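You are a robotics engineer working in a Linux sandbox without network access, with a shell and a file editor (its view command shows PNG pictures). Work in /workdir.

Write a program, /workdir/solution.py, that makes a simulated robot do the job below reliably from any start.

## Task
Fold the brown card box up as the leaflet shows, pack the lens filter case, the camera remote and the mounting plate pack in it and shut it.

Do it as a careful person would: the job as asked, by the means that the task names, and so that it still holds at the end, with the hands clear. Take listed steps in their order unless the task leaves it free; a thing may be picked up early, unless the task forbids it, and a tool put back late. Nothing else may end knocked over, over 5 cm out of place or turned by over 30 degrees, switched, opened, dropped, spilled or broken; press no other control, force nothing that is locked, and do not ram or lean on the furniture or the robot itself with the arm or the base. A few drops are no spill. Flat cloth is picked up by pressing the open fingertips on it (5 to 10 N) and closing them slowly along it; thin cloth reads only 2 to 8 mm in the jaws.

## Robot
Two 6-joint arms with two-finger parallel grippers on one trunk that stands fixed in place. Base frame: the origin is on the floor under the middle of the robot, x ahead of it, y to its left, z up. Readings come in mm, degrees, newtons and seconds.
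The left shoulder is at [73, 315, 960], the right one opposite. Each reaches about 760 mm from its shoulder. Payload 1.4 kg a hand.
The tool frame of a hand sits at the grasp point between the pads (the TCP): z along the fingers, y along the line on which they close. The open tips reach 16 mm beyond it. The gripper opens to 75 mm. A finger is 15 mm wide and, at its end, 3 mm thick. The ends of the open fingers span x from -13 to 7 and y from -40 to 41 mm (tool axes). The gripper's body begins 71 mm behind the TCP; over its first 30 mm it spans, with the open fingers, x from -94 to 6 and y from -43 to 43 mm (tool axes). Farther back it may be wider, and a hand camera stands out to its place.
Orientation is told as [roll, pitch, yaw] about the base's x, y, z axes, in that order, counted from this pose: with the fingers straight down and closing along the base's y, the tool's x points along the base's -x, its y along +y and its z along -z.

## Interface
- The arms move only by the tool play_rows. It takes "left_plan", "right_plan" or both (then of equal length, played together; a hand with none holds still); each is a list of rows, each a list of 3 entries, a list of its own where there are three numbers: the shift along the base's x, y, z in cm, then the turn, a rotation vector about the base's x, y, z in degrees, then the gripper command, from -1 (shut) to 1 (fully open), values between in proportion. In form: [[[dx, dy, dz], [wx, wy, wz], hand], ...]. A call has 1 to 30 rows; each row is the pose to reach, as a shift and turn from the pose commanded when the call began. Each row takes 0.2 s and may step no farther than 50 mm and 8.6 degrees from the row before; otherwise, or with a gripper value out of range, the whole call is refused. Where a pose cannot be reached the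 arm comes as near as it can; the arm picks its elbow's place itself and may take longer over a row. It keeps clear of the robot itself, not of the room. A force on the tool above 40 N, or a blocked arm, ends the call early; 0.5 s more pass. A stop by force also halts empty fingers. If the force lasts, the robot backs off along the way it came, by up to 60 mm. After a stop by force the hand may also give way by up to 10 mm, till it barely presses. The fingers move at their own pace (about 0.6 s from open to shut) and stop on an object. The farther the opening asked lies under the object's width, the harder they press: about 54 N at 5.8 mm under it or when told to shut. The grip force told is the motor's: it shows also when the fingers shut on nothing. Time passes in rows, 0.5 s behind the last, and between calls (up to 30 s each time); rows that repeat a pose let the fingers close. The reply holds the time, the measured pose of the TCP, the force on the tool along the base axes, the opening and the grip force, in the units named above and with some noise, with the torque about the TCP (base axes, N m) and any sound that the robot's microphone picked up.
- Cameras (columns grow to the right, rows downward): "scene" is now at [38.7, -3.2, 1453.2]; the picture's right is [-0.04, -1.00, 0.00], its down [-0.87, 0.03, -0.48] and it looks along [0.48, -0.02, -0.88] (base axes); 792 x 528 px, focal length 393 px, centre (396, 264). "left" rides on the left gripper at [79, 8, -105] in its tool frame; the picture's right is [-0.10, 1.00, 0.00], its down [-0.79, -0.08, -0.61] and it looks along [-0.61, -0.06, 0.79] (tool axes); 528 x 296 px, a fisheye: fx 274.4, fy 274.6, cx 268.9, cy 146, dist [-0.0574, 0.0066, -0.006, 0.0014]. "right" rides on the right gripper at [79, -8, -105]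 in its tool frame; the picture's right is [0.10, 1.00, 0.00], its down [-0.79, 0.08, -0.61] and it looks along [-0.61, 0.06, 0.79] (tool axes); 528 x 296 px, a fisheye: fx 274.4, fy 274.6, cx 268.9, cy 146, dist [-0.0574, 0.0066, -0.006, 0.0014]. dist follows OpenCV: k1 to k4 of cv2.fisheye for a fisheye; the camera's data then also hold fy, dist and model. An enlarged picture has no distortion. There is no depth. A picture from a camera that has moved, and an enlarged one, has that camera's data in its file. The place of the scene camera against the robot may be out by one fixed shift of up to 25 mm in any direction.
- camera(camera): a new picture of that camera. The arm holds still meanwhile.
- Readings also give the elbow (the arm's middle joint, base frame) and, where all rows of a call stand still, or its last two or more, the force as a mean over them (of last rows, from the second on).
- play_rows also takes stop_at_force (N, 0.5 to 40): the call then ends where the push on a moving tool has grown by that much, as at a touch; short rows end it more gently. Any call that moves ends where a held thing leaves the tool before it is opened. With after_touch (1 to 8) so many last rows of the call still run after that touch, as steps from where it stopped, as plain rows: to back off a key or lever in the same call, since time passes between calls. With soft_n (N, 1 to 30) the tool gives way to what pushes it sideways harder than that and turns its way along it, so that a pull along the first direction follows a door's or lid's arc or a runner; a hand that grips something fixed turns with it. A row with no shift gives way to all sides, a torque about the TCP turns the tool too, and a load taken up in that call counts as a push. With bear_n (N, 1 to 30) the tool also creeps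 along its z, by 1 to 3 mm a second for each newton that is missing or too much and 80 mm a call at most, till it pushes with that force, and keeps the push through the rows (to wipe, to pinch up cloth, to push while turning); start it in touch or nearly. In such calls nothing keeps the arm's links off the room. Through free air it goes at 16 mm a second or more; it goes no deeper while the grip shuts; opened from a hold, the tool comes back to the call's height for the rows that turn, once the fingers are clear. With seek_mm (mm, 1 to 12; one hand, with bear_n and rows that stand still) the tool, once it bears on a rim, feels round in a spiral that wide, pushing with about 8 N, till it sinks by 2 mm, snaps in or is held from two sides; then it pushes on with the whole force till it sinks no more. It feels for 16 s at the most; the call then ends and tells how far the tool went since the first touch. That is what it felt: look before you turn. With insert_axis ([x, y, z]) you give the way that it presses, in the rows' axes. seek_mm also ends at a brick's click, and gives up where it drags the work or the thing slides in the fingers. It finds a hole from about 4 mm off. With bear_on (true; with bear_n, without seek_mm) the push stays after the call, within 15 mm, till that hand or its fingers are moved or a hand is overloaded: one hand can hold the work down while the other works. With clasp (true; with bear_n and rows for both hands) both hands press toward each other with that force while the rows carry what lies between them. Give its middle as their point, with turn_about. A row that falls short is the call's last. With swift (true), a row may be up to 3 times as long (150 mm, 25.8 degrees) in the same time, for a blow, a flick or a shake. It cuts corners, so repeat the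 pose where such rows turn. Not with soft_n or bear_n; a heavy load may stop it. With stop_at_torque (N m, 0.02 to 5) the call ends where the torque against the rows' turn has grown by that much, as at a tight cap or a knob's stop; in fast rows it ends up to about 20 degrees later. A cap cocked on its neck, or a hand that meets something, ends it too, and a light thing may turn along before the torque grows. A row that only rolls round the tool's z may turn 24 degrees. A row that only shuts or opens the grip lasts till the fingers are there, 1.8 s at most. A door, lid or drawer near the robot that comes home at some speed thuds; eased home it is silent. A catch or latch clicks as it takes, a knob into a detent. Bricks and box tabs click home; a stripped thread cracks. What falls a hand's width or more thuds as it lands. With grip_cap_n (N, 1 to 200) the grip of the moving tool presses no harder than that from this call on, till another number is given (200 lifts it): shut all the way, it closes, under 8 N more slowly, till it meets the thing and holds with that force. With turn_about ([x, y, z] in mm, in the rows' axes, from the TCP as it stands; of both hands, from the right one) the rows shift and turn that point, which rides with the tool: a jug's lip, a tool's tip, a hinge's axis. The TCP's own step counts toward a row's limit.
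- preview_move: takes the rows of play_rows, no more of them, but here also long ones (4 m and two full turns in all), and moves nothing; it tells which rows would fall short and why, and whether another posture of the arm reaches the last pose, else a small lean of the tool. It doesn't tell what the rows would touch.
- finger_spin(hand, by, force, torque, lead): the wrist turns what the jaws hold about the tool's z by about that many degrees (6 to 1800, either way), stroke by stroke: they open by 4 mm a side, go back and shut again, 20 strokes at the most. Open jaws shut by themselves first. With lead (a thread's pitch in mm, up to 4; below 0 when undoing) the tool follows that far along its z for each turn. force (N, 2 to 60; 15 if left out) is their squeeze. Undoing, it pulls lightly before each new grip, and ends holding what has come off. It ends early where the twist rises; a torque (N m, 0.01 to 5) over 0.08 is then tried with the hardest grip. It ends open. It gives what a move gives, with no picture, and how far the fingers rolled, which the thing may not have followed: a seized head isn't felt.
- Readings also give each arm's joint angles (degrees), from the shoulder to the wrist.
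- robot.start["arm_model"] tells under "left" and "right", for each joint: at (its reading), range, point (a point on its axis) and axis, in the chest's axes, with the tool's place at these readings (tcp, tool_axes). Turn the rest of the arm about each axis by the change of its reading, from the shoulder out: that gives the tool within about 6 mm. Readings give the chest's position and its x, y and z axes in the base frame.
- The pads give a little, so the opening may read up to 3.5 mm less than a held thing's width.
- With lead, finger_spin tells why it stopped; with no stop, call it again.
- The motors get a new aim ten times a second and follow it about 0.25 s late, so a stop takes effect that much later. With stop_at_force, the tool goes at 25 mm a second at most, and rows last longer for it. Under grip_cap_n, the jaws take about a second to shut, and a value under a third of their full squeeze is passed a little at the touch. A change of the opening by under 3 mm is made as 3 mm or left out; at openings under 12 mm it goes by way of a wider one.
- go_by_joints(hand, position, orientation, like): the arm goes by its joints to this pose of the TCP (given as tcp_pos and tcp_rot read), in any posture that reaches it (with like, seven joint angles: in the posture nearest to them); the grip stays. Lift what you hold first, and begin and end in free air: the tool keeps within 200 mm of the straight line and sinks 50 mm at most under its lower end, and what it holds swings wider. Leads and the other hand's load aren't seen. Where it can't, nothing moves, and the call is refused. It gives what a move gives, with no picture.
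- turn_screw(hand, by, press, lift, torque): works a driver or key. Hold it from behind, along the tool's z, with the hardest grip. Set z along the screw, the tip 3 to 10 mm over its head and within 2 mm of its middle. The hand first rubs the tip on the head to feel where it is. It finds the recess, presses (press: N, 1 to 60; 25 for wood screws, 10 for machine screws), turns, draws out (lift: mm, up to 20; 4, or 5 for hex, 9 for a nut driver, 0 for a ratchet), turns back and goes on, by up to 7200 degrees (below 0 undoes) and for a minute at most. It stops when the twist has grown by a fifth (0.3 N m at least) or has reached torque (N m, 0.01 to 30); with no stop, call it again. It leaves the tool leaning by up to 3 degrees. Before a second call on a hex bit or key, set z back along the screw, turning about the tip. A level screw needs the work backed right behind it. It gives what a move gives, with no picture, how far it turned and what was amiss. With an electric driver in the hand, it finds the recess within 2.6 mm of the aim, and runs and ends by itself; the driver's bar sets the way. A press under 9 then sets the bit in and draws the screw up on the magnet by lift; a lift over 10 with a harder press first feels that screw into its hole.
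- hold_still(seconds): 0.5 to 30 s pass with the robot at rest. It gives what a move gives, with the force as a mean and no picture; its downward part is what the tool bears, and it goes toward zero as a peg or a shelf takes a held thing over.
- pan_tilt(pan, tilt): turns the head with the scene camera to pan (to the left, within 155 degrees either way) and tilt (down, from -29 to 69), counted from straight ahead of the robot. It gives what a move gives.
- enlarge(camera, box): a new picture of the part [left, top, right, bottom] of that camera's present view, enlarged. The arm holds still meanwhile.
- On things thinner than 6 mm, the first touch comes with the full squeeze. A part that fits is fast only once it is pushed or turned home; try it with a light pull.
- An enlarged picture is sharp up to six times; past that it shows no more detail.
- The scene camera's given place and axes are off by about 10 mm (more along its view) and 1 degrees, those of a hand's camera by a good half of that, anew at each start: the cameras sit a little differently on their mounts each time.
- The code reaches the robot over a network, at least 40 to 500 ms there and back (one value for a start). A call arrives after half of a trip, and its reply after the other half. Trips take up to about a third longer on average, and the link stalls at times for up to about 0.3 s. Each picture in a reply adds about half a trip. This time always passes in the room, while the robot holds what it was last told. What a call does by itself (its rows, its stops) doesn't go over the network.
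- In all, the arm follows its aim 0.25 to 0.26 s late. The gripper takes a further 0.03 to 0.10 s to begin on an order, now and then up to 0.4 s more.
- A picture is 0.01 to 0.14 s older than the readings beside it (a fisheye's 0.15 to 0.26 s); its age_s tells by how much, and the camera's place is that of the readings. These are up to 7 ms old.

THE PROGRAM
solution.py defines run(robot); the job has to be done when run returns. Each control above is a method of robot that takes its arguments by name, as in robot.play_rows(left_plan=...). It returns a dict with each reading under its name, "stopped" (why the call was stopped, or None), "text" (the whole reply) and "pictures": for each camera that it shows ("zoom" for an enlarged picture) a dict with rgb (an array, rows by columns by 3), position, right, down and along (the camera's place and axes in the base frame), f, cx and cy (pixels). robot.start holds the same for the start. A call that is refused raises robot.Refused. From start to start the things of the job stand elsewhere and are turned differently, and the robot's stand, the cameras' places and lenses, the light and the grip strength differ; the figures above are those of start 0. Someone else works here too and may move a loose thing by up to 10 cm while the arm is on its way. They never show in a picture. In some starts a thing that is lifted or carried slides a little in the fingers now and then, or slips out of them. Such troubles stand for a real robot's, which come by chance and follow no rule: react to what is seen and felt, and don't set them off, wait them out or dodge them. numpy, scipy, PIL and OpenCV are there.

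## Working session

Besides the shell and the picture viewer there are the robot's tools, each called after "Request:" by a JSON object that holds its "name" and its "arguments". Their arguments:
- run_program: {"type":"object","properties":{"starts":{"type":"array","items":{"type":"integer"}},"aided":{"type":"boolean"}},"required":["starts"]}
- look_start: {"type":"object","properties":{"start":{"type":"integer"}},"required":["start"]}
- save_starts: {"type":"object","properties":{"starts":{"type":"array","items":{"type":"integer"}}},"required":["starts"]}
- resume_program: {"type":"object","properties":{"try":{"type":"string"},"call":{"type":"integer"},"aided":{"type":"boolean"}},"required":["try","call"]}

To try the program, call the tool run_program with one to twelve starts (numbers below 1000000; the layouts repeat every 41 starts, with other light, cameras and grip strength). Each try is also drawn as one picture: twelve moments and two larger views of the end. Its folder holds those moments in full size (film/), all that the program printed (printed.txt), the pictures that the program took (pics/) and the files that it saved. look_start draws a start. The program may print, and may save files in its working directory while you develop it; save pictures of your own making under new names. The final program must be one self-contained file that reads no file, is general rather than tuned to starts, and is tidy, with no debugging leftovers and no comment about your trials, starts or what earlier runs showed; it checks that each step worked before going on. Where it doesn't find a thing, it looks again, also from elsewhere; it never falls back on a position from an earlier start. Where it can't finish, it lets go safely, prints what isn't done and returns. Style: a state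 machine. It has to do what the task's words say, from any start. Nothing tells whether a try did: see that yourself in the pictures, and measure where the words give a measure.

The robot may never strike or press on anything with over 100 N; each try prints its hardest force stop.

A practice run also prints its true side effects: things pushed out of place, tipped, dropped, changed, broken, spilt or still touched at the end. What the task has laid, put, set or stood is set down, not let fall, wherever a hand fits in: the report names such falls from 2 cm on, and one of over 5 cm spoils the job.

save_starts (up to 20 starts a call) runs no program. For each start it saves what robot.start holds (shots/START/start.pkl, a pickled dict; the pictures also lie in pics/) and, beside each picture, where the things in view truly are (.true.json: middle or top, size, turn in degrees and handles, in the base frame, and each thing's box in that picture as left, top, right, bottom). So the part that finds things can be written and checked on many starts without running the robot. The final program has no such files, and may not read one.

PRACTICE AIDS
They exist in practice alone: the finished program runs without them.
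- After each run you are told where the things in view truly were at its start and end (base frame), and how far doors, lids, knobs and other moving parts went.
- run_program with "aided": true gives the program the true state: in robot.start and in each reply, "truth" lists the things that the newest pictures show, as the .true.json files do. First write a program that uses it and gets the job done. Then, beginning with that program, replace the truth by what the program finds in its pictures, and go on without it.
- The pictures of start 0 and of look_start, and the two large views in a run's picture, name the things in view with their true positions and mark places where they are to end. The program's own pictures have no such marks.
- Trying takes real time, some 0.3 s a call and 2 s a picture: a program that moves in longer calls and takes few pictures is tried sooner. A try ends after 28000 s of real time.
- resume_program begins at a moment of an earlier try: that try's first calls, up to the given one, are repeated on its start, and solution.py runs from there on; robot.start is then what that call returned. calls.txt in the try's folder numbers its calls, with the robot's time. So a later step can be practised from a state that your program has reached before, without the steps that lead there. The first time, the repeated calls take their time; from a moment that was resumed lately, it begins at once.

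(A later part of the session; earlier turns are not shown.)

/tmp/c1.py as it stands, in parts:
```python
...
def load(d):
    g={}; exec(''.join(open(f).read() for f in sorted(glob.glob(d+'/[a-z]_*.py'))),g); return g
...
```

```bash
cd /workdir; grep -v items runs/099_start21/log.txt | tail -12 | cut -c1-200; grep raise_back runs/099_start21/trace.txt | cut -c1-170; echo; grep raise_back runs/099_start35/trace.txt | cut -c1-170; head -4 runs/099_start21/log.txt
```

```text
    514 (451,54,-13) fl=14 | true nf:90
517 fold_over flap right (450,50,-13) -> True [25 1 10 c11]
    528 (453,52,-13) fl=81 | true nf:90
531 carry (420,130,0) [35 -1 -30 c88]
    539 (423,128,-0) nf=92 ff=91 fl=82
539 raise_back
    559 (424,128,-2) c4=10 c5=14
559 raise_back
    571 (426,130,-3) c4=12
571 raise_back
    583 (428,132,-4)  | true  POS [-1.   1.2] -1.1
end 583 clock 888.7 (431,128,-3) n=89 f=89 nf=90 ff=90 fb=86 nb=82 c1=90 c2=87 c3=92 nw=92 fw=92 fl=81 c4=4 c5=22 case [ 72.9 328.3] z0 t0 remote [-65.5 409.1] z0 t0 pack [ -20.8 -539.8] z0 t0
546 raise_back 1614 r out [-255.9   25.4] in [-216.5   30.7] w 39.8 roll -7.6 pc -3 sq 0 F [0.4 0.  0.4] 
547 raise_back 1615 r out [-235.6   28.6] in [-233.7   28.9] w 1.9 roll -8.2 pc 6 sq 55 F [ 0.3 -0.4  0.2] 
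548 raise_back 1616 r out [-108.   203.9] in [-106.7  202.6] w 1.9 roll 44.2 pc 13 sq 55 F [-3.1 -0.3 -1.9] 
549 raise_back 1617 r out [-215.1   96.4] in [-213.2   96. ] w 1.9 roll 11.0 pc 3 sq 55 F [ 1.2 -2.5 -0.4] 
550 raise_back 1618 r out [-219.2  143.7] in [-189.7  138.2] w 30.0 roll 10.7 pc 17 sq 0 F [-1.2 -0.3 -2. ] 
552 raise_back 1625 r out [-194.3   31.3] in [-194.3   31.3] w 0.0 roll -65.1 pc 10 sq 42 F [-0.7 -1.7 -0.2] 
553 raise_back 1627 r out [  2.1 201.8] in [  2.1 201.8] w 0.0 roll -48.0 pc 10 sq 42 F [-2.2  1.9 -0.5] 
554 raise_back 1628 r out [ 69.1 176.7] in [ 69.1 176.7] w 0.0 roll -45.3 pc 17 sq 42 F [-0.2  1.8  0.4] 
555 raise_back 1629 r out [-170.2  220.7] in [-170.2  220.7] w 0.0 roll -20.2 pc 7 sq 42 F [-0.7  2.  -0.7] 
564 raise_back 1625 r out [-189.9   49.7] in [-189.9   49.7] w 0.0 roll -65.2 pc 3 sq 42 F [-0.2 -0.3  0.8] 
565 raise_back 1627 r out [  1.1 201.6] in [  1.1 201.6] w 0.0 roll -47.7 pc 21 sq 42 F [-2.   2.6 -0.1] 
566 raise_back 1628 r out [ 68.7 176. ] in [ 68.7 176. ] w 0.0 roll -45.2 pc 7 sq 42 F [-0.9  0.2  0.1] 
567 raise_back 1629 r out [-170.5  222.5] in [-170.5  222.5] w 0.0 roll -20.3 pc 14 sq 42 F [-0.9  1.4 -1.9] 
576 raise_back 1625 r out [-187.2   52.2] in [-187.2   52.2] w 0.0 roll -64.8 pc -6 sq 42 F [-0.2 -0.8 -1.4] 
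577 raise_back 1627 r out [  0.7 199.7] in [  0.7 199.7] w 0.0 roll -47.7 pc 17 sq 42 F [-2.1  3.9 -0.3] 
578 raise_back 1628 r out [ 68.9 177.2] in [ 68.9 177.2] w 0.0 roll -45.2 pc 6 sq 42 F [-0.4  0.5 -0.4] 
579 raise_back 1629 r out [-170.1  221. ] in [-170.1  221. ] w 0.0 roll -20.4 pc 6 sq 42 F [-0.1 -1.   1. ] 

507 raise_back 1614 r out [-255.2   24.1] in [-215.2   30.1] w 40.4 roll -8.4 pc -0 sq 0 F [ 0.7 -0.8  0. ] 
508 raise_back 1615 r out [-234.6   27.4] in [-232.4   27.7] w 2.2 roll -9.0 pc 13 sq 50 F [ 0.8 -0.4  0.3] 
509 raise_back 1616 r out [-111.4  209.6] in [-110.   208.2] w 2.0 roll 43.8 pc 2 sq 50 F [-3.1 -0.3 -0.6] 
510 raise_back 1617 r out [-216.2   97.7] in [-214.2   97.4] w 2.0 roll 9.7 pc 1 sq 50 F [ 2.6 -1.7 -1.1] 
511 raise_back 1618 r out [-222.6  142.7] in [-192.9  137.6] w 30.1 roll 9.8 pc 0 sq 0 F [-0.3 -0.1 -2.5] 
513 raise_back 1625 r out [-194.8   33.6] in [-194.8   33.6] w 0.0 roll -65.0 pc 13 sq 38 F [-0.6 -0.3 -0.5] 
514 raise_back 1627 r out [ -1.4 201.2] in [ -1.4 201.2] w 0.0 roll -47.5 pc -17 sq 38 F [-2.1  3.5 -0.4] 
515 raise_back 1628 r out [ 64.1 176.7] in [ 64.1 176.7] w 0.0 roll -44.9 pc 10 sq 38 F [-2.2  1.4 -0.3] 
516 raise_back 1629 r out [-170.   221.4] in [-170.   221.4] w 0.0 roll -20.3 pc 24 sq 38 F [-1.2  3.2 -1.8] 
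    127 items case (517,455,44) 
    127 items remote (383,541,303) 
    127 items pack (563,-340,166) 
survey 127 (461,165,-8)  edge 297.0 sign 1 colours [0.5099999904632568, -0.18000000715255737]
```

```bash
cd /workdir; cat > /tmp/a2.py <<'E'
import pickle,glob
for d in sorted(glob.glob('/workdir/runs/09[49]_start*')):
    D=[e for e in pickle.load(open(d+'/data.pkl','rb')) if e['tag']=='box' and e['true']]
    E=[e for e in D if 'near back ear' in e['expected']]
    if not E: continue
    L=[e for e in D if e['n']>E[0]['n'] and e['true'][3]['back']<3 and 'back' not in e['expected']][-1]
    f=lambda e:' '.join('%.0f/%.1f'%(e['now'][3][k],e['true'][3][k]) for k in('near back ear','far back ear','near front ear','far front ear','near','far'))
    print(d[-11:],f(E[0]),'|',f(L))
E
python3 /tmp/a2.py
```

```text
/094_start1 87/87.0 90/89.5 89/87.7 90/88.5 84/81.9 83/82.4 | 87/87.0 88/88.5 89/89.6 90/89.6 90/89.6 90/88.9
094_start12 84/84.5 88/88.0 84/87.6 89/88.5 83/81.9 85/84.7 | 84/84.5 88/88.0 82/89.6 82/89.6 90/89.3 90/88.9
094_start15 86/85.5 88/88.5 86/88.1 90/87.9 85/83.3 88/86.5 | 86/85.5 88/88.5 81/89.6 90/89.6 90/89.3 90/88.9
094_start16 88/88.5 90/89.5 85/87.8 91/88.3 84/82.4 86/87.1 | 88/88.5 88/88.5 82/89.6 83/89.6 90/89.7 90/88.9
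094_start17 86/85.5 86/86.0 86/87.8 90/88.3 82/81.2 82/84.7 | 86/85.5 86/86.0 82/89.6 94/89.6 90/89.6 88/88.9
094_start19 90/90.5 90/90.0 84/87.2 90/88.1 84/82.6 86/86.5 | 90/90.0 89/89.0 80/89.6 82/89.6 90/89.3 88/88.9
/094_start2 86/85.5 86/86.0 87/87.6 93/88.6 85/83.5 84/85.8 | 86/85.5 86/86.0 87/89.6 93/89.6 90/89.5 90/88.9
094_start20 86/86.0 89/89.0 84/87.8 92/88.8 84/81.6 85/85.3 | 86/86.5 88/88.5 82/89.6 92/89.6 90/89.2 90/88.9
094_start39 86/86.5 0/0.0 90/87.8 90/88.0 84/82.8 86/86.5 | 86/86.5 90/89.5 82/89.6 90/89.6 90/89.3 89/88.9
/094_start6 88/88.0 90/89.5 86/87.8 90/88.4 82/82.2 85/86.5 | 88/88.0 90/89.5 96/89.6 90/89.6 90/89.5 89/88.9
/094_start9 86/85.5 88/88.5 86/88.1 90/88.2 82/81.3 82/84.6 | 86/85.5 88/88.5 82/89.6 82/89.6 90/89.4 89/88.9
099_start21 81/81.0 90/90.5 88/87.7 92/88.4 81/80.8 84/84.7 | 81/81.0 90/89.5 92/89.6 91/89.6 90/89.0 90/88.9
099_start23 86/85.5 89/89.0 86/88.1 92/88.4 82/81.8 82/82.9 | 86/85.5 89/89.0 82/89.6 94/89.6 90/89.1 88/88.9
099_start24 85/85.0 88/88.0 86/87.7 91/88.4 81/81.1 85/85.3 | 85/85.0 88/88.0 86/89.6 91/89.6 90/89.3 90/88.9
099_start27 87/87.0 88/88.5 86/87.4 90/88.1 81/81.6 84/84.1 | 87/87.0 88/88.5 82/89.6 83/89.6 90/89.0 90/88.9
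099_start29 90/90.0 90/90.0 86/87.5 90/88.1 82/80.8 82/83.0 | 88/88.5 88/88.5 82/89.6 82/89.6 90/89.1 90/88.9
099_start30 86/86.5 89/89.0 87/87.7 91/88.3 86/83.5 86/86.0 | 86/86.5 88/88.0 82/89.6 92/89.6 90/89.0 90/88.9
099_start31 87/87.0 90/90.0 88/87.8 90/87.7 85/82.7 84/85.3 | 87/87.0 89/89.0 95/89.6 90/89.6 90/89.2 90/88.9
099_start33 86/86.0 91/91.0 86/88.2 89/87.4 83/81.6 84/82.3 | 86/86.0 90/90.0 82/89.6 89/89.6 92/90.2 90/88.9
099_start34 86/85.5 90/90.5 86/87.4 90/88.1 84/81.6 85/84.0 | 86/85.5 89/89.0 82/89.6 90/89.6 90/89.3 90/88.9
099_start35 88/88.0 90/90.0 86/88.3 90/87.6 82/81.6 84/84.3 | 88/88.0 90/90.0 82/89.6 83/89.6 90/89.2 90/88.9
/099_start7 86/86.0 90/89.5 86/88.3 89/87.8 84/83.5 86/84.8 | 86/86.0 90/89.5 80/89.6 82/89.6 90/89.4 90/88.9
/099_start9 86/85.5 90/90.5 85/87.9 90/88.5 82/81.4 84/84.7 | 86/85.5 90/89.5 82/89.6 82/89.6 89/89.0 89/88.9
```

```bash
cd /workdir; grep -v "^ *!" runs/099_start33/log.txt | grep -B12 -m1 Traceback | cut -c1-160; ls runs/099_start33/pics | tail -24 | tr '\n' ' '; sed -n '/^class ItemFit/,/^class HandCamera\|^class Eyes/p' src/d_vision.py; sed -n '564,575p' src/d_vision.py
```

```text
    643 (426,122,-1)  | true nf:90
643 raise_back
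    663 (429,126,-2) nf=80 c1=92 fl=78 c4=32 c5=14 | true nf:90
669 pick lens filter case -> True
673 put lens filter case 85 -> True
    683 (430,126,-2)  | true nf:90
    686 items case (465,104,87) 
689 pick camera remote -> True
693 put camera remote 85 -> True
    703 (429,126,-2)  | true nf:90
    705 zoom remote None | true (403,159,-93) z3 tilt0
    708 zoom remote None | true (403,159,-93) z3 tilt0
Traceback (most recent call last):
739_zoom.json 739_zoom.png 740_zoom.json 740_zoom.png 741_zoom.json 741_zoom.png 744_left.json 744_left.png 759_zoom.json 759_zoom.png 760_zoom.json 760_zoom.png 761_zoom.json 761_zoom.png 762_scene.json 762_scene.png 763_zoom.json 763_zoom.png 764_zoom.json 764_zoom.png 765_zoom.json 765_zoom.png 768_left.json 768_left.png class ItemFit:
    """Finds a thing in a picture: the case by its green, the pack by its red, the remote by its buttons."""

    BUTTONS = np.array([(0, 25.5, ITEM_HEIGHT), (-8.3, 2.5, ITEM_HEIGHT), (8.3, 2.5, ITEM_HEIGHT), (0, -15.5, ITEM_HEIGHT)])
    PROBES = BUTTONS[:, None] + vec(1.45, 1, 1, 1)[:, None, None] * np.vstack([ring(2.2), ring(6.8)])

    def __init__(self, view, name, box):
        self.view, self.name, self.buttons = view, name, name == "camera remote"
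        self.tone = {"lens filter case": np.clip(np.minimum(view.greenness - 0.09, 0.04 - view.redness), -0.07, 0.3),
                     "mounting plate pack": np.clip(np.minimum(-view.greenness - 0.08, view.redness - 0.3), -0.07, 0.3),
                     "camera remote": view.redness}[name]
        self.hidden = view.silhouette(box.standing())
        self.colour = None

    def tune(self, seed):
        """Map the colour from -1 for a spot's surroundings to 1 for the spot. What the box may hide counts as 0."""
        within, around = (self.view.sample(self.tone, seed + np.vstack([ring(radius, 24) for radius in radii]))
                          for radii in ((10, 16, 22), (52, 60)))
        level = max(0, 0.7 * np.median(around) + 0.3 * np.percentile(within, 70))
        self.colour = np.float32(np.clip((self.tone - level) / 0.07, self.hidden - 1.0, 1))

    def marks(self, place):
        """How well each of the remote's buttons stands out from the colourless ring around it."""
        probes = place.world(self.PROBES)
        values = np.vstack([self.view.sample(self.tone, probes[0]), -self.view.sample(self.view.light, probes[1:])])
        tint = np.maximum(0, abs(self.view.sample(self.view.greenness, probes[:, 8:])) - 0.08)
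        return np.tanh((values[:, :8].mean(axis=1)[:, None] - values[:, 8:]) / 0.5) - 4 * tint

    def mask(self, place):
        return self.view.silhouette(item_corners(self.name, place)[None])

    def score(self, place):
        return self.marks(place).mean() if self.buttons else covered(self.colour, self.mask(place))

    def quality(self, place):
        if self.buttons:
            marks = np.sort(self.marks(place), axis=1)[:, 1:5].mean(axis=1)
            return min(marks.mean() - 0.12, 2 * marks.min())
        mask, pixel = self.mask(place), self.view.pixel_size(place.origin)
        around = cv2.dilate(mask, disc(10 / pixel)) - cv2.dilate(mask, disc(4 / pixel))
        within, beyond = self.colour[mask > 0], self.colour[around > 0]
        if not beyond.size:
            return 0.0
        return (within > 0.45).sum() / max(np.count_nonzero(within), within.size / 2) - 2 * (beyond > 0).mean()

    def seeds(self, region):
        """Spots within a region of the ground map that have the thing's colour and about its size."""
        size, least, count = (5, 0.04, 24) if self.buttons else (18, 0.01, 4)
        top = self.view.sample(self.tone, GROUND + ITEM_HEIGHT * UP)
        blobs = cv2.GaussianBlur(top, (0, 0), size / CELL) - cv2.GaussianBlur(top, (0, 0), 2 * size / CELL)
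        peaks = (blobs == cv2.dilate(blobs, disc(2 * size / CELL))) & (blobs > least) & (region > 0)
        peaks &= self.view.shows(GROUND, shut_fingers=False)
        return GROUND[peaks][np.argsort(-blobs[peaks])[:count]] + ITEM_HEIGHT * UP

    def fit(self, seed):
        """The place near a seed at which the thing fits best, and the quality of that fit."""
        if self.buttons:
            places = [Place(*(seed - turn(2, yaw) @ self.BUTTONS[0])[:2], yaw) for yaw in range(0, 360, 8)]
        else:
            self.tune(seed)
            places = [best_place(self.score, Place(*seed[:2], yaw), 6, 10) for yaw in range(0, 180, 30)]
        place = best_place(self.score, max(places, key=self.score), 3, 6)
        return place, self.quality(place)

    def find(self, region):
        """Places that may be the thing's, the likeliest first."""
        fits = sorted(map(self.fit, self.seeds(region)), key=lambda fit: -fit[1])
        return [place for place, quality in fits if quality > 0.3]


class Eyes:
    def item(self, name, near, box, hand=None):
        """A close look from the head or a hand for a thing near a place. None if it is not there."""
        corners = item_corners(name, near)
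        view = self.from_hand(hand) if hand else self.enlarged(corners, 40)
        return next(iter(ItemFit(view, name, box).find(ground_mask([corners], 20))), None)
```

```bash
cd /workdir; python3 - <<'E'
import cv2,numpy as np
d='runs/099_start33/pics/'
ims=[cv2.imread(d+n) for n in('760_zoom.png','761_zoom.png','763_zoom.png','768_left.png')]
ims=[cv2.resize(i,(600,400)) for i in ims]
cv2.imwrite('view/a.png',np.vstack([np.hstack(ims[:2]),np.hstack(ims[2:])]))
E
cat tools/ibench.py | head -50; ls /tmp/d.py
```

```text
exec(open('/tmp/d.py').read())
import multiprocessing as mp
def job(name):
    r=Run(name)
    if not r.ok or 'box' not in r.S['truth']: return []
    e=r.eyes(); out=[]; sg=r.sign
    t=r.S['truth']['box']; T=Place(t['centre'][0],t['centre'][1]*sg,wrap(t['yaw']+180) if sg>0 else -wrap(t['yaw'])); M=Place(*r.S['box'][:3])
    def tr(ev,n):
        t=ev['truth'][n]; p=M.world(T.local(vec(t['centre'][0],t['centre'][1]*sg,740))); return Place(p[0],p[1],t['yaw']*sg+M.yaw-T.yaw)
    ev=[x for x in r.D if x['tag'] in('survey','box')]; done=set()
    for n,f in sorted(r.pics.items()):
        if not('scene' in f or 'zoom' in f): continue
        b=[x for x in ev if x['n']<=n]; a=[x for x in ev if x['n']>n]
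        if not b: continue
        b=b[-1]; a=a[0] if a else b; box=mk(b.get('now') or b['box']); v=None
        if b['n']==n or n-b['n']>12: continue
        for it in ITEMS:
            if it not in b['truth']: continue
            P=tr(a,it)
            if length(tr(b,it).origin-P.origin)>2: continue
            key=(it,round(P.x/5),round(P.y/5),'zoom' in f,b['n']//200)
            if key in done: continue
            v=v or e.from_head(r.pic(n))
            if not v.shows(item_corners(it,P)).all(): continue
            done.add(key)
            F=ItemFit(v,it,box); Q=dict(sorted(map(F.fit,F.seeds(np.uint8((GROUND[...,0]>e.table_edge)&(abs(GROUND[...,1])<680)))),key=lambda f:-f[1])); L=[p for p in Q if Q[p]>.3]; F.quality=Q.get
            good=[p for p in L if length(p.origin-P.origin)<20]; bad=[p for p in L if length(p.origin-P.origin)>=20]
            out.append((name,n,it.split()[-1],v.pixel_size(P.origin),F.quality(good[0]) if good else -1,length(good[0].origin-P.origin) if good else -1,abs(wrap(good[0].yaw-P.yaw,90)) if good else -1,F.quality(bad[0]) if bad else 0,(round(P.x),round(P.y)),(round(bad[0].x),round(bad[0].y)) if bad else None))
    return out
names=[os.path.basename(d) for p in sys.argv[1:] for d in sorted(glob.glob('/workdir/runs/'+p)) if os.path.exists(d+'/data.pkl')]
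R=sum(mp.Pool().map(job,names),[])
for it in('case','remote','pack'):
  for lo,hi in((0,.8),(.8,9)):
    A=np.array([x[3:8] for x in R if x[2]==it and lo<x[3]<=hi]).reshape(-1,5); G=A[A[:,1]>0]
    if len(G): print(it,'px',lo,'n',len(A),'missed',len(A)-len(G),'q min/med %.2f %.2f'%(G[:,1].min(),np.median(G[:,1])),'err med/max %.1f %.1f'%(np.median(G[:,2]),G[:,2].max()),'yaw %.1f %.1f'%(np.median(G[:,3]),G[:,3].max()),'false',(A[:,4]>0).sum())
for x in R:
    if x[4]<.42 or x[7]>0 or x[6]>8: print(*['%.2f'%y if isinstance(y,(float,np.floating)) else y for y in x])
/tmp/d.py
```

View /workdir/view/a.png

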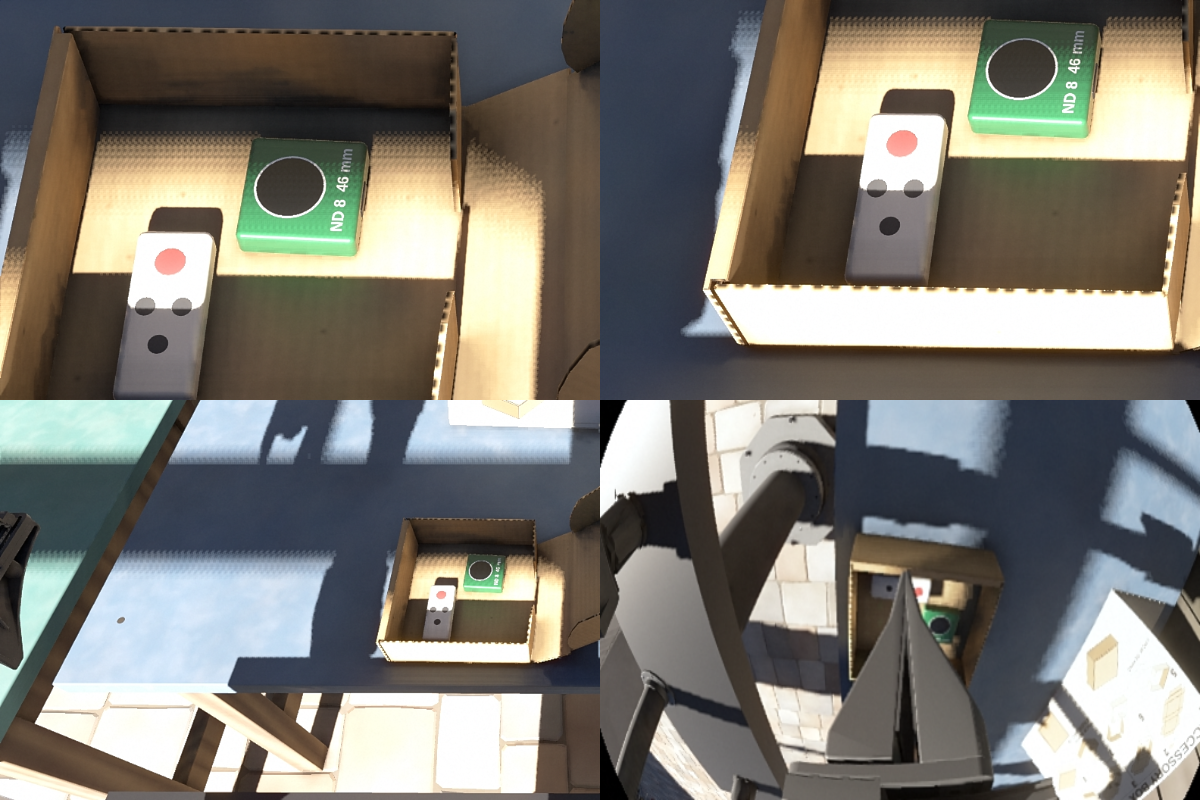

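```bash
cd /workdir; cat /tmp/d.py; cp /tmp/d.py tools/d.py; sed -i 's#/tmp/d.py#/workdir/tools/d.py#' tools/ibench.py tools/bench.py; nproc; time python3 tools/ibench.py '083_*' '094_*' '099_*' 2>&1 | tail -40
```

```text
import sys,glob,json,pickle,re,os
exec(''.join(open(f).read() for f in sorted(glob.glob('/workdir/src/[a-z]_*.py'))))
np.set_printoptions(precision=1,suppress=True,linewidth=200)
class Run:
    def __init__(s,name):
        s.d='/workdir/runs/'+name; s.D=pickle.load(open(s.d+'/data.pkl','rb')); s.S=[e for e in s.D if e['tag']=='survey'][-1]; s.sign=s.S['sign']
        calls=[l.split() for l in open(s.d+'/calls.txt') if l[0].isdigit()]; s.calls={int(c[0]):c[3] for c in calls}
        pics=sorted([f for f in glob.glob(s.d+'/pics/*.png') if not os.path.basename(f).startswith('000')],key=lambda f:int(os.path.basename(f).split('_')[0]))
        ns=[n for n,c in s.calls.items() if c in('camera','enlarge')]; s.pics=dict(zip(ns[::-1],pics[::-1])); s.ok=len(ns)==len(pics)
    def pic(s,n):
        f=s.pics[n]; j=json.load(open(f[:-3]+'json')); j['rgb']=cv2.imread(f)[...,::-1]
        for k in('position','right','down','along'): j[k]=np.array(j[k])
        return j
    def eyes(s):
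        class R: sign=s.sign
        e=Eyes(R); n=min(k for k,f in s.pics.items() if 'scene' in f and k>100); e.head=View(s.pic(n),s.sign); e.head.position,e.head.axes=s.S['head'][:2]
        e.colours=s.S['colours']; e.background=np.float32(s.S['background']); e.table_edge=s.S['edge']; e.room=cv2.imread(s.d+'/room.png',0)[::-1,::-1]/3.; return e
def mk(t): return Box(Place(*t[:3]),t[3])
def draw(im,v,b,c):
    for S in b.solids():
        p=v.project((S[::2]+S[1::2])/2); cv2.polylines(im,[np.int32(p*16)],True,c,1,cv2.LINE_AA,4)
2
case px 0 n 163 missed 0 q min/med 0.31 0.63 err med/max 2.0 5.2 yaw 2.4 5.1 false 0
case px 0.8 n 16 missed 1 q min/med 0.41 0.67 err med/max 2.1 5.2 yaw 1.3 17.7 false 0
remote px 0 n 163 missed 1 q min/med 0.44 0.73 err med/max 2.3 14.5 yaw 1.0 31.0 false 4
remote px 0.8 n 12 missed 3 q min/med 0.45 0.59 err med/max 1.7 4.6 yaw 0.6 2.4 false 0
pack px 0 n 145 missed 0 q min/med 0.70 0.81 err med/max 2.5 5.8 yaw 0.4 1.4 false 0
pack px 0.8 n 12 missed 0 q min/med 0.69 0.80 err med/max 2.9 5.1 yaw 0.7 4.1 false 0
083_start10 724 remote 0.45 0.70 13.80 30.98 0 (401, 160) None
083_start25 601 remote 0.33 0.64 14.50 28.76 0 (402, 162) None
094_start16 619 case 2.73 0.62 5.17 9.36 0 (470, 105) None
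094_start17 648 case 0.37 0.31 0.69 2.41 0 (462, 111) None
094_start20 143 case 0.47 0.33 3.76 1.38 0 (390, 439) None
094_start20 222 case 0.47 0.32 3.38 1.84 0 (390, 439) None
094_start20 423 case 0.47 0.32 3.49 1.49 0 (390, 439) None
094_start9 780 remote 0.35 0.71 3.85 1.34 0.55 (401, 164) (422, 177)
099_start23 252 case 2.83 -1 -1 -1 0 (343, 433) None
099_start23 252 remote 3.24 -1 -1 -1 0 (645, 391) None
099_start27 674 remote 0.39 0.75 2.28 0.74 0.41 (369, 45) (389, 58)
099_start30 622 remote 0.40 0.71 3.30 0.44 0.33 (400, 161) (362, 44)
099_start33 256 case 2.54 0.41 4.87 17.69 0 (495, 539) None
099_start33 256 remote 2.40 -1 -1 -1 0 (488, 434) None
099_start33 705 remote 0.34 -1 -1 -1 0 (403, 159) None
099_start33 706 remote 2.06 -1 -1 -1 0 (403, 159) None
099_start9 663 remote 0.35 0.70 3.42 2.05 0.56 (402, 161) (422, 173)
real	0m56.050s
user	1m38.085s
sys	0m2.254s
```

```bash
cd /workdir && wc -l src/*.py && cat src/a_geometry.py src/b_rig.py
```

```text
   240 src/a_geometry.py
   291 src/b_rig.py
   108 src/c_model.py
   568 src/d_vision.py
   580 src/e_skills.py
   354 src/f_job.py
  2141 total
"""Fold a card mailer box from its flat blank, pack three things in it and shut it.

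Lengths are in mm, angles in degrees, forces in N. The box frame has its origin in the middle of
the box's floor, b towards the front wall and a across it, away from the robot.
"""
import re

import cv2
import numpy as np
from scipy import ndimage, optimize
from scipy.spatial.transform import Rotation

TABLE = 740.0
HANDS = ("left", "right")


# ---------------------------------------------------------------------------------------------
# Geometry
# ---------------------------------------------------------------------------------------------

def vec(*values):
    return np.array(values, float)


UP = vec(0, 0, 1)
FINGERS_DOWN = np.diag([-1.0, 1.0, -1.0])


def sind(angle):
    return np.sin(np.radians(angle))


def cosd(angle):
    return np.cos(np.radians(angle))


def atand(y, x):
    return np.degrees(np.arctan2(y, x))


def wrap(angle, period=360):
    return (angle + period / 2) % period - period / 2


def length(v):
    return np.linalg.norm(v, axis=-1)


def unit(v):
    return v / length(v)[..., None]


def turn(axis, angle):
    """Rotation matrices about the x, y or z axis (0, 1, 2)."""
    i, j = (axis + 1) % 3, (axis + 2) % 3
    matrix = np.zeros(np.shape(angle) + (3, 3))
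    matrix[..., axis, axis] = 1
    matrix[..., i, i] = matrix[..., j, j] = cosd(angle)
    matrix[..., j, i] = sind(angle)
    matrix[..., i, j] = -sind(angle)
    return matrix


def frame(z, x):
    """Tool axes with the fingers along z and the hand's camera towards x."""
    z = unit(z)
    x = unit(x - z * (z @ x))
    return np.stack([x, np.cross(z, x), z], axis=1)


def angle_between(first, second):
    cosine = ((first * second).sum(axis=(-1, -2)) - 1) / 2
    return np.degrees(np.arccos(np.clip(cosine, -1, 1)))


def rotation(degrees):
    return Rotation.from_rotvec(degrees, degrees=True).as_matrix()


def grid(*ranges):
    """All combinations of values, one in each row."""
    return np.stack(np.meshgrid(*ranges, indexing="ij"), axis=-1).reshape(-1, len(ranges))


def outside(points, outline):
    """How far points lie outside the convex hull of an outline; negative within it."""
    hull = cv2.convexHull(np.float32(outline[:, :2]))
    flat = np.reshape(points[..., :2], (-1, 2))
    return -np.reshape([cv2.pointPolygonTest(hull, tuple(point), True) for point in flat], points.shape[:-1])


class Place:
    """A place and heading on the table."""

    def __init__(self, x, y, yaw):
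        self.x, self.y, self.yaw = float(x), float(y), float(yaw)
        self.origin = vec(x, y, TABLE)
        self.axes = turn(2, yaw)

    def point(self, a, b, z=0):
        return self.origin + self.axes @ vec(a, b, z)

    def vector(self, a, b, z=0):
        return self.axes @ vec(a, b, z)

    def world(self, points):
        return self.origin + points @ self.axes.T

    def local(self, points):
        return (points - self.origin) @ self.axes

    def shifted(self, x, y, yaw):
        return Place(self.x + x, self.y + y, self.yaw + yaw)

    def towards(self, other, share):
        x, y, _ = self.origin + share * (other.origin - self.origin)
        return Place(x, y, self.yaw + share * wrap(other.yaw - self.yaw))

    def near(self, other, distance, angle):
        return (length(self.origin - other.origin) < distance
                and abs(wrap(self.yaw - other.yaw)) < angle)


# ---------------------------------------------------------------------------------------------
# Arm model
# ---------------------------------------------------------------------------------------------

SHOULDER = {"left": vec(60, 300, 960), "right": vec(60, -300, 960)}
WRIST_TO_TOOL = vec(44, 0, 166.3)
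TIP = vec(0, 0, 16)
HAND_BODY = np.vstack([grid((6, -94), (-43, 43), [-87]), grid([100], (-25, 25), [-115])])
HAND_BALLS = np.array([(78, 0, -147), (-33, 0, -77)]), vec(36, 84)
PLATFORM = vec(-300, -425, 822), vec(150, 425, 853)
WRIST_LIMITS = vec(88, 88, 118)
JOINT_STIFFNESS = vec(80, 80, 80, 10, 10, 10)
JOINT_FRICTION = vec(0.5, 0.9, 0.7, 0.12, 0.1, 0.05)


def inverse_kinematics(hand, position, axes):
    """Joint angles for tool poses, and the margin that is left to the arm's limits."""
    wrist = position - axes @ WRIST_TO_TOOL - SHOULDER[hand]
    j1 = atand(wrist[..., 1], wrist[..., 0])
    tool = turn(2, -j1) @ axes
    x, z = tool[..., 0], tool[..., 2]
    j5 = np.degrees(np.arcsin(np.clip(z[..., 1], -1, 1)))
    pitch = atand(-z[..., 2], z[..., 0])
    unrolled = -turn(1, pitch)[..., 2]
    j6 = atand((x * np.cross(z, unrolled)).sum(-1), (x * unrolled).sum(-1))
    out = length(wrist[..., :2]) - 20 - 74 * cosd(pitch)
    rise = wrist[..., 2] + 74 * sind(pitch)
    upper, fore = 264.0, np.hypot(245, 60)
    spare = upper + fore - np.hypot(out, rise)
    span = np.clip(np.hypot(out, rise), 20, upper + fore - 1e-6)

    def corner(side, opposite):
        return np.degrees(np.arccos((side**2 + span**2 - opposite**2) / (2 * side * span)))

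    j2 = 90 - atand(rise, out) - corner(upper, fore)
    forearm = atand(rise, out) - corner(fore, upper) - atand(60, 245)
    j3, j4 = 90 - forearm - j2, pitch + forearm
    joints = np.stack([j1, j2, j3, j4, j5, j6], axis=-1)
    return joints, np.min([spare, 175 - j3, (WRIST_LIMITS - abs(joints[..., 3:])).min(-1)], axis=0)


def forward_kinematics(hand, joints):
    """The joints' places and axes, and the tool's pose."""
    links = ((2, 0, (20, 0, 0)), (1, 0, (0, 0, 264)), (1, -90, (245, 0, 60)),
             (1, 0, (74, 0, 0)), (2, 0, (0, 0, 0)), (0, 0, (0, 0, 0)))
    place = SHOULDER[hand] + 0 * joints[..., :3]
    axes, places, directions = np.eye(3), [], []
    for index, (axis, offset, link) in enumerate(links):
        axes = axes @ turn(axis, joints[..., index] + offset)
        places.append(place)
        directions.append(axes[..., axis])
        place = place + axes @ vec(*link)
    axes = axes @ turn(1, 90)
    return np.stack(places, -2), np.stack(directions, -2), place + axes @ WRIST_TO_TOOL, axes


def moved(hand, position, axes, joints, other_joints):
    """What becomes of tool poses when their joints take other angles."""
    _, _, before, before_axes = forward_kinematics(hand, joints)
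    _, _, after, after_axes = forward_kinematics(hand, other_joints)
    return position + after - before, after_axes @ np.swapaxes(before_axes, -1, -2) @ axes


def loaded(hand, position, axes, force, at):
    """The pose to command so that the soft arm, held at a pose, pushes with a force at a point."""
    joints = inverse_kinematics(hand, position, axes)[0]
    places, directions, _, _ = forward_kinematics(hand, joints)
    torque = (np.cross(directions, at[..., None, :] - places) * force[..., None, :]).sum(-1) / 1000
    return moved(hand, position, axes, joints, joints + np.degrees(torque / JOINT_STIFFNESS))


def within_limits(hand, position, axes):
    """A tool pose, turned about the fingertips until the wrist can take it."""
    tip = position + axes @ TIP
    for _ in range(6):
        joints = inverse_kinematics(hand, tip - axes @ TIP, axes)[0]
        excess = joints[3:] - np.clip(joints[3:], -WRIST_LIMITS, WRIST_LIMITS)
        if abs(excess).max() < 1:
            break
        axes = forward_kinematics(hand, joints - np.r_[0, 0, 0, 0.6 * excess])[3]
    return tip - axes @ TIP, axes


def tilted_into_reach(hand, tip, axes):
    """Tool axes, tilted away from the shoulder as far as it takes to reach a point."""
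    across = np.cross(unit((tip - SHOULDER[hand]) * (1, 1, 0)), UP)
    for tilt in range(0, 50, 5):
        tilted = rotation(across * tilt) @ axes
        if inverse_kinematics(hand, tip - tilted @ TIP, tilted)[1] > 6:
            break
    return tilted


def clearance(tips, axes):
    """How far hands stay from the platform that carries the arms."""
    centres = tips[..., None, :] + HAND_BALLS[0] @ np.swapaxes(axes, -1, -2)
    return (length(centres - np.clip(centres, *PLATFORM)) - HAND_BALLS[1]).min(-1)


def strain(hand, tips, axes):
    """A cost for rows of fingertip poses: nearness to the limits, and friction felt at the tool."""
    position = tips - axes @ TIP
    joints, margin = inverse_kinematics(hand, position, axes)
    margin = np.minimum(margin, clearance(tips, axes) - 10)
    places, directions, tool, _ = forward_kinematics(hand, joints)
    levers = np.cross(directions, tool[..., None, :] - places) / 1000
    jacobian = np.concatenate([levers, directions], axis=-1) + 1e-6 * np.eye(6)
    friction = length(abs(np.linalg.inv(jacobian)[..., :3, :]) @ JOINT_FRICTION).max(-1)
    margin = margin.min(-1)
    return np.minimum(friction, 30) + 0.3 * np.maximum(0, 20 - margin) + 5 * np.maximum(0, 3 - margin)


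def sag(hand, tip, axes, force, at):
    """How far the command has to lie from a pose for that force, in degrees or their like."""
    position = tip - axes @ TIP
    commanded, commanded_axes = loaded(hand, position, axes, force, at)
    return np.maximum(length(commanded - position) / 6, angle_between(commanded_axes, axes))


# ---------------------------------------------------------------------------------------------
# Robot interface
# ---------------------------------------------------------------------------------------------

class Stuck(Exception):
    """The job cannot go on."""


class Pose:
    """A command for one hand. Parts that are None stay as they were."""

    def __init__(self, position=None, axes=None, width=None):
        self.position, self.axes, self.width = position, axes, width

    def after(self, former):
        return Pose(former.position if self.position is None else self.position,
                    former.axes if self.axes is None else self.axes,
                    former.width if self.width is None else self.width)

    def raised(self, height, width=None):
        return Pose(self.position + UP * height, self.axes, self.width if width is None else width)


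def jaws(width):
    return Pose(width=width)


def aim(hand, tip, axes, width=None, force=None, at=None):
    """The command that puts the middle of the fingertips at a point, pushing with a force."""
    position = tip - axes @ TIP
    if force is not None and np.any(force):
        position, axes = loaded(hand, position, axes, force, tip if at is None else at)
    return Pose(position, axes, width)


PARKED = {"left": Pose(vec(250, 480, 1000), FINGERS_DOWN, 75),
          "right": Pose(vec(250, -480, 1000), FINGERS_DOWN, 75)}


class Arm:
    """How the true angles of an arm's joints differ from those that its motors tell."""

    def __init__(self, hand, offsets=0.0, gains=1.0):
        self.hand, self.offsets, self.gains = hand, offsets, gains

    def true(self, pose):
        joints = inverse_kinematics(self.hand, pose.position, pose.axes)[0]
        position, axes = moved(self.hand, pose.position, pose.axes, joints, self.gains * joints + self.offsets)
        return Pose(position, axes, pose.width)

    def told(self, pose):
        return Arm(self.hand, -self.offsets / self.gains, 1 / self.gains).true(pose)


class Rig:
    """Moves the arms to true, absolute poses.

    When the blank lies the other way round, the rig is mirrored: left and right change places in
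    all that is commanded and read, and the rest of the program sees the same job as ever.
    """

    def __init__(self, robot):
        self.robot = robot
        self.reading = robot.start
        self.sign = 1
        self.sounds = ""
        self.arms = {hand: Arm(hand) for hand in HANDS}
        self.sent = {hand: self.told(hand, self.width(hand)) for hand in HANDS}

    def mirror(self):
        self.sign = -self.sign
        flip = np.diag([1.0, -1.0, 1.0])
        self.sent = {other: Pose(flip @ pose.position, flip @ pose.axes @ flip, pose.width)
                     for other, pose in zip(HANDS[::-1], map(self.sent.get, HANDS))}

    def real(self, hand):
        return hand if self.sign > 0 else HANDS[hand == "left"]

    def polar(self, v):
        return np.asarray(v, float) * (1, self.sign, 1)

    def axial(self, v):
        return np.asarray(v, float) * (self.sign, 1, self.sign)

    def read(self, hand, name):
        return self.reading[f"{self.real(hand)}_{name}"]

    def told(self, hand, width=None):
        angles = self.axial(self.read(hand, "tcp_rot"))
        axes = Rotation.from_euler("xyz", angles, degrees=True).as_matrix() @ FINGERS_DOWN
        return Pose(self.polar(self.read(hand, "tcp_pos")), axes, width)

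    def measured(self, hand, width=None):
        return self.arms[hand].true(self.told(hand, width))

    def command(self, hand):
        return self.arms[hand].true(self.sent[hand])

    def position(self, hand):
        return self.measured(hand).position

    def axes(self, hand):
        return self.measured(hand).axes

    def tip(self, hand):
        return self.position(hand) + self.axes(hand) @ TIP

    def force(self, hand):
        return self.polar(self.read(hand, "ft_force"))

    def torque(self, hand):
        return self.axial(self.read(hand, "ft_torque"))

    def width(self, hand):
        return self.read(hand, "opening")

    def squeeze(self, hand):
        return self.read(hand, "grasp_force")

    def call(self, control, **arguments):
        reply = getattr(self.robot, control)(**arguments)
        if "left_tcp_pos" in reply:
            self.reading = reply
        self.sounds += " ".join(re.findall(r"heard: (.*)", reply["text"]))
        return reply

    def wait(self, seconds):
        self.call("hold_still", seconds=seconds)

    def get_clear(self, hand):
        """Let go and rise, if an interrupted move has left a hand in the work."""
        if self.width(hand) > 1 and self.squeeze(hand) > 5:
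            self.move(**{hand: [self.measured(hand, min(75, self.width(hand) + 25))]}, rest=2)
        if self.tip(hand)[2] < TABLE + 55:
            self.lift(hand, TABLE + 85 - self.tip(hand)[2])

    def travel(self, hand, pose):
        """Go through free air by the joints, or along a straight line if the robot finds no way."""
        self.get_clear(hand)
        goal = self.arms[hand].told(Pose(pose.position, pose.axes, self.sent[hand].width))
        angles = Rotation.from_matrix(goal.axes @ FINGERS_DOWN).as_euler("xyz", degrees=True)
        try:
            self.call("go_by_joints", hand=self.real(hand), position=self.polar(goal.position).tolist(),
                      orientation=self.axial(angles).tolist())
            self.sent[hand] = goal
        except self.robot.Refused:
            self.move(**{hand: [Pose(pose.position, pose.axes)]})

    def park(self, *hands):
        for hand in hands or HANDS:
            if length(self.position(hand) - PARKED[hand].position) > 30:
                self.travel(hand, PARKED[hand])

    def rows(self, paths, step, swing):
        """Cut the hands' paths into rows that the robot accepts."""
        rows = [{hand: self.sent[hand] for hand in paths}]
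        for index in range(max(map(len, paths.values()))):
            start, goal = rows[-1], {hand: path[min(index, len(path) - 1)] for hand, path in paths.items()}
            shifts = {hand: goal[hand].position - start[hand].position for hand in paths}
            turns = {hand: Rotation.from_matrix(goal[hand].axes @ start[hand].axes.T).as_rotvec()
                     for hand in paths}
            need = max(max(length(shifts[hand]) / step, np.degrees(length(turns[hand])) / swing)
                       for hand in paths)
            count = max(1, int(np.ceil(need - 1e-6)))
            for share in np.arange(1, count + 1) / count:
                rows.append({hand: Pose(start[hand].position + share * shifts[hand],
                                        Rotation.from_rotvec(share * turns[hand]).as_matrix() @ start[hand].axes,
                                        goal[hand].width) for hand in paths})
        return rows[1:]

    def encode(self, hand, pose):
        start = self.sent[hand]
        twist = Rotation.from_matrix(pose.axes @ start.axes.T).as_rotvec(degrees=True)
        return [self.polar((pose.position - start.position) / 10).tolist(), self.axial(twist).tolist(),
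                float(np.clip(pose.width / 37.5 - 1, -1, 1))]

    def feasible(self, rows):
        """The same rows without what the wrists cannot do."""
        paths = {hand: [Pose(*within_limits(hand, row[hand].position, row[hand].axes), row[hand].width) for row in rows]
                 for hand in rows[0]}
        return self.rows(paths, 49, 8.5)

    def move(self, step=30, swing=7, rest=0, **options):
        """Play paths (left=[...], right=[...]) and rest for some rows. False if an arm was stopped."""
        paths = {hand: [] for hand in HANDS if hand in options}
        for hand, path in paths.items():
            former = self.command(hand)
            for pose in options.pop(hand):
                former = pose.after(former)
                path.append(self.arms[hand].told(former))
        rows = self.feasible(self.rows(paths, step, swing))
        rows += rows[-1:] * rest
        while rows:
            batch, rows = rows[:30], rows[30:]
            plans = {f"{self.real(hand)}_plan": [self.encode(hand, row[hand]) for row in batch] for hand in paths}
            text = self.call("play_rows", **plans, **options)["text"]
            stop = re.search(r"(stopped in|as far as the arm can:) row (\d+)", text)
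            done = min(int(stop.group(2)), len(batch)) if stop else len(batch)
            if not stop:
                self.sent.update(batch[-1])
            elif stop.group(1) == "stopped in":
                self.sent.update({hand: self.told(hand, batch[done - 1][hand].width) for hand in paths})
            else:
                reached = ([self.sent] + batch)[done - 1]
                self.sent.update({hand: jaws(batch[done - 1][hand].width).after(reached[hand]) for hand in paths})
            if "left the tool" in text:
                rows = self.feasible(batch[done - 1:] + rows)
            elif stop:
                return False
        return True

    def settle(self, hand, pose, times=1):
        """Take out the arm's droop at a pose in free air, and tell how far the command now leads."""
        for _ in range(times):
            error = pose.position - self.position(hand)
            if length(error) < 1.5:
                break
            command = self.command(hand)
            self.move(**{hand: [Pose(command.position + error, pose.axes @ self.axes(hand).T @ command.axes)]})
        return self.command(hand).position - pose.position

    def lift(self, hand, height, width=None):
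        self.move(**{hand: [self.measured(hand, self.sent[hand].width).raised(height, width)]}, step=25)


class Plane:
    """A hand at work in the upright plane across a crease.

    u runs inward from the crease and z up from the table. Roll tips the hand's body inward. Side
    tells at which end of the crease the hand's camera is, and lean tips the hand that way.
    """

    def __init__(self, rig, hand, origin, inward, side=1, lean=0):
        self.rig, self.hand, self.origin, self.inward = rig, hand, origin, inward
        self.side, self.lean = side, lean
        self.along = np.cross(UP, inward)
        self.bias = vec(0, 0, 0)
        self.level = 0.0

    def point(self, u, z):
        return self.origin + self.inward * u + UP * z

    def axes(self, roll):
        camera = self.along * self.side
        body = (UP * cosd(roll) + self.inward * sind(roll)) * cosd(self.lean) + camera * sind(self.lean)
        return frame(-body, camera)

    def pose(self, u, z, roll, width, finger=0, push=(0, 0), at=None):
        """The fingertips' middle, or a point that lies `finger` inward of it, at (u, z)."""
        axes = self.axes(roll + self.level)
        tip = self.point(u, z) + self.bias - finger * self.side * axes[:, 1]
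        force = self.inward * push[0] + UP * push[1]
        return aim(self.hand, tip, axes, width, force, self.point(*((u, z) if at is None else at)))

    def span(self, inner, outer, push=(0, 0), at=None):
        """The two fingertips at the given points."""
        gap = inner - outer
        return self.pose(*(inner + outer) / 2, -atand(gap[1], gap[0]), length(gap), push=push, at=at)

    def straddle(self, u, z, roll, width, push=(0, 0)):
        """The outer fingertip at (u, z)."""
        return self.span(vec(u, z) + width * vec(cosd(roll), -sind(roll)), vec(u, z), push)

    def where(self, finger=0):
        tip = self.rig.tip(self.hand) + finger * self.side * self.rig.axes(self.hand)[:, 1] - self.origin
        return vec(tip @ self.inward, tip[2])

    def roll(self):
        return np.degrees(np.arcsin(-self.side * self.rig.axes(self.hand)[2, 1]))

    def width(self):
        return self.rig.width(self.hand)

    def pressure_centre(self):
        """How far inward of the fingertips' middle the table's reaction acts."""
        return -1000 * (self.rig.torque(self.hand) @ self.along) / max(self.rig.force(self.hand)[2], 3)

    def go(self, *poses, **options):
        return self.rig.move(**{self.hand: poses}, **options)

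    def arrive(self, above, ready, times=1):
        """Travel to one pose, go on to the next and take out the droop there."""
        self.rig.travel(self.hand, above)
        self.go(ready, rest=1, grip_cap_n=200)
        self.bias = self.bias + self.rig.settle(self.hand, ready, times)

    def keys(self, keys):
        return (np.array([self.point(u, z) for u, z, _ in keys]),
                np.array([self.axes(roll) for _, _, roll in keys]))
```

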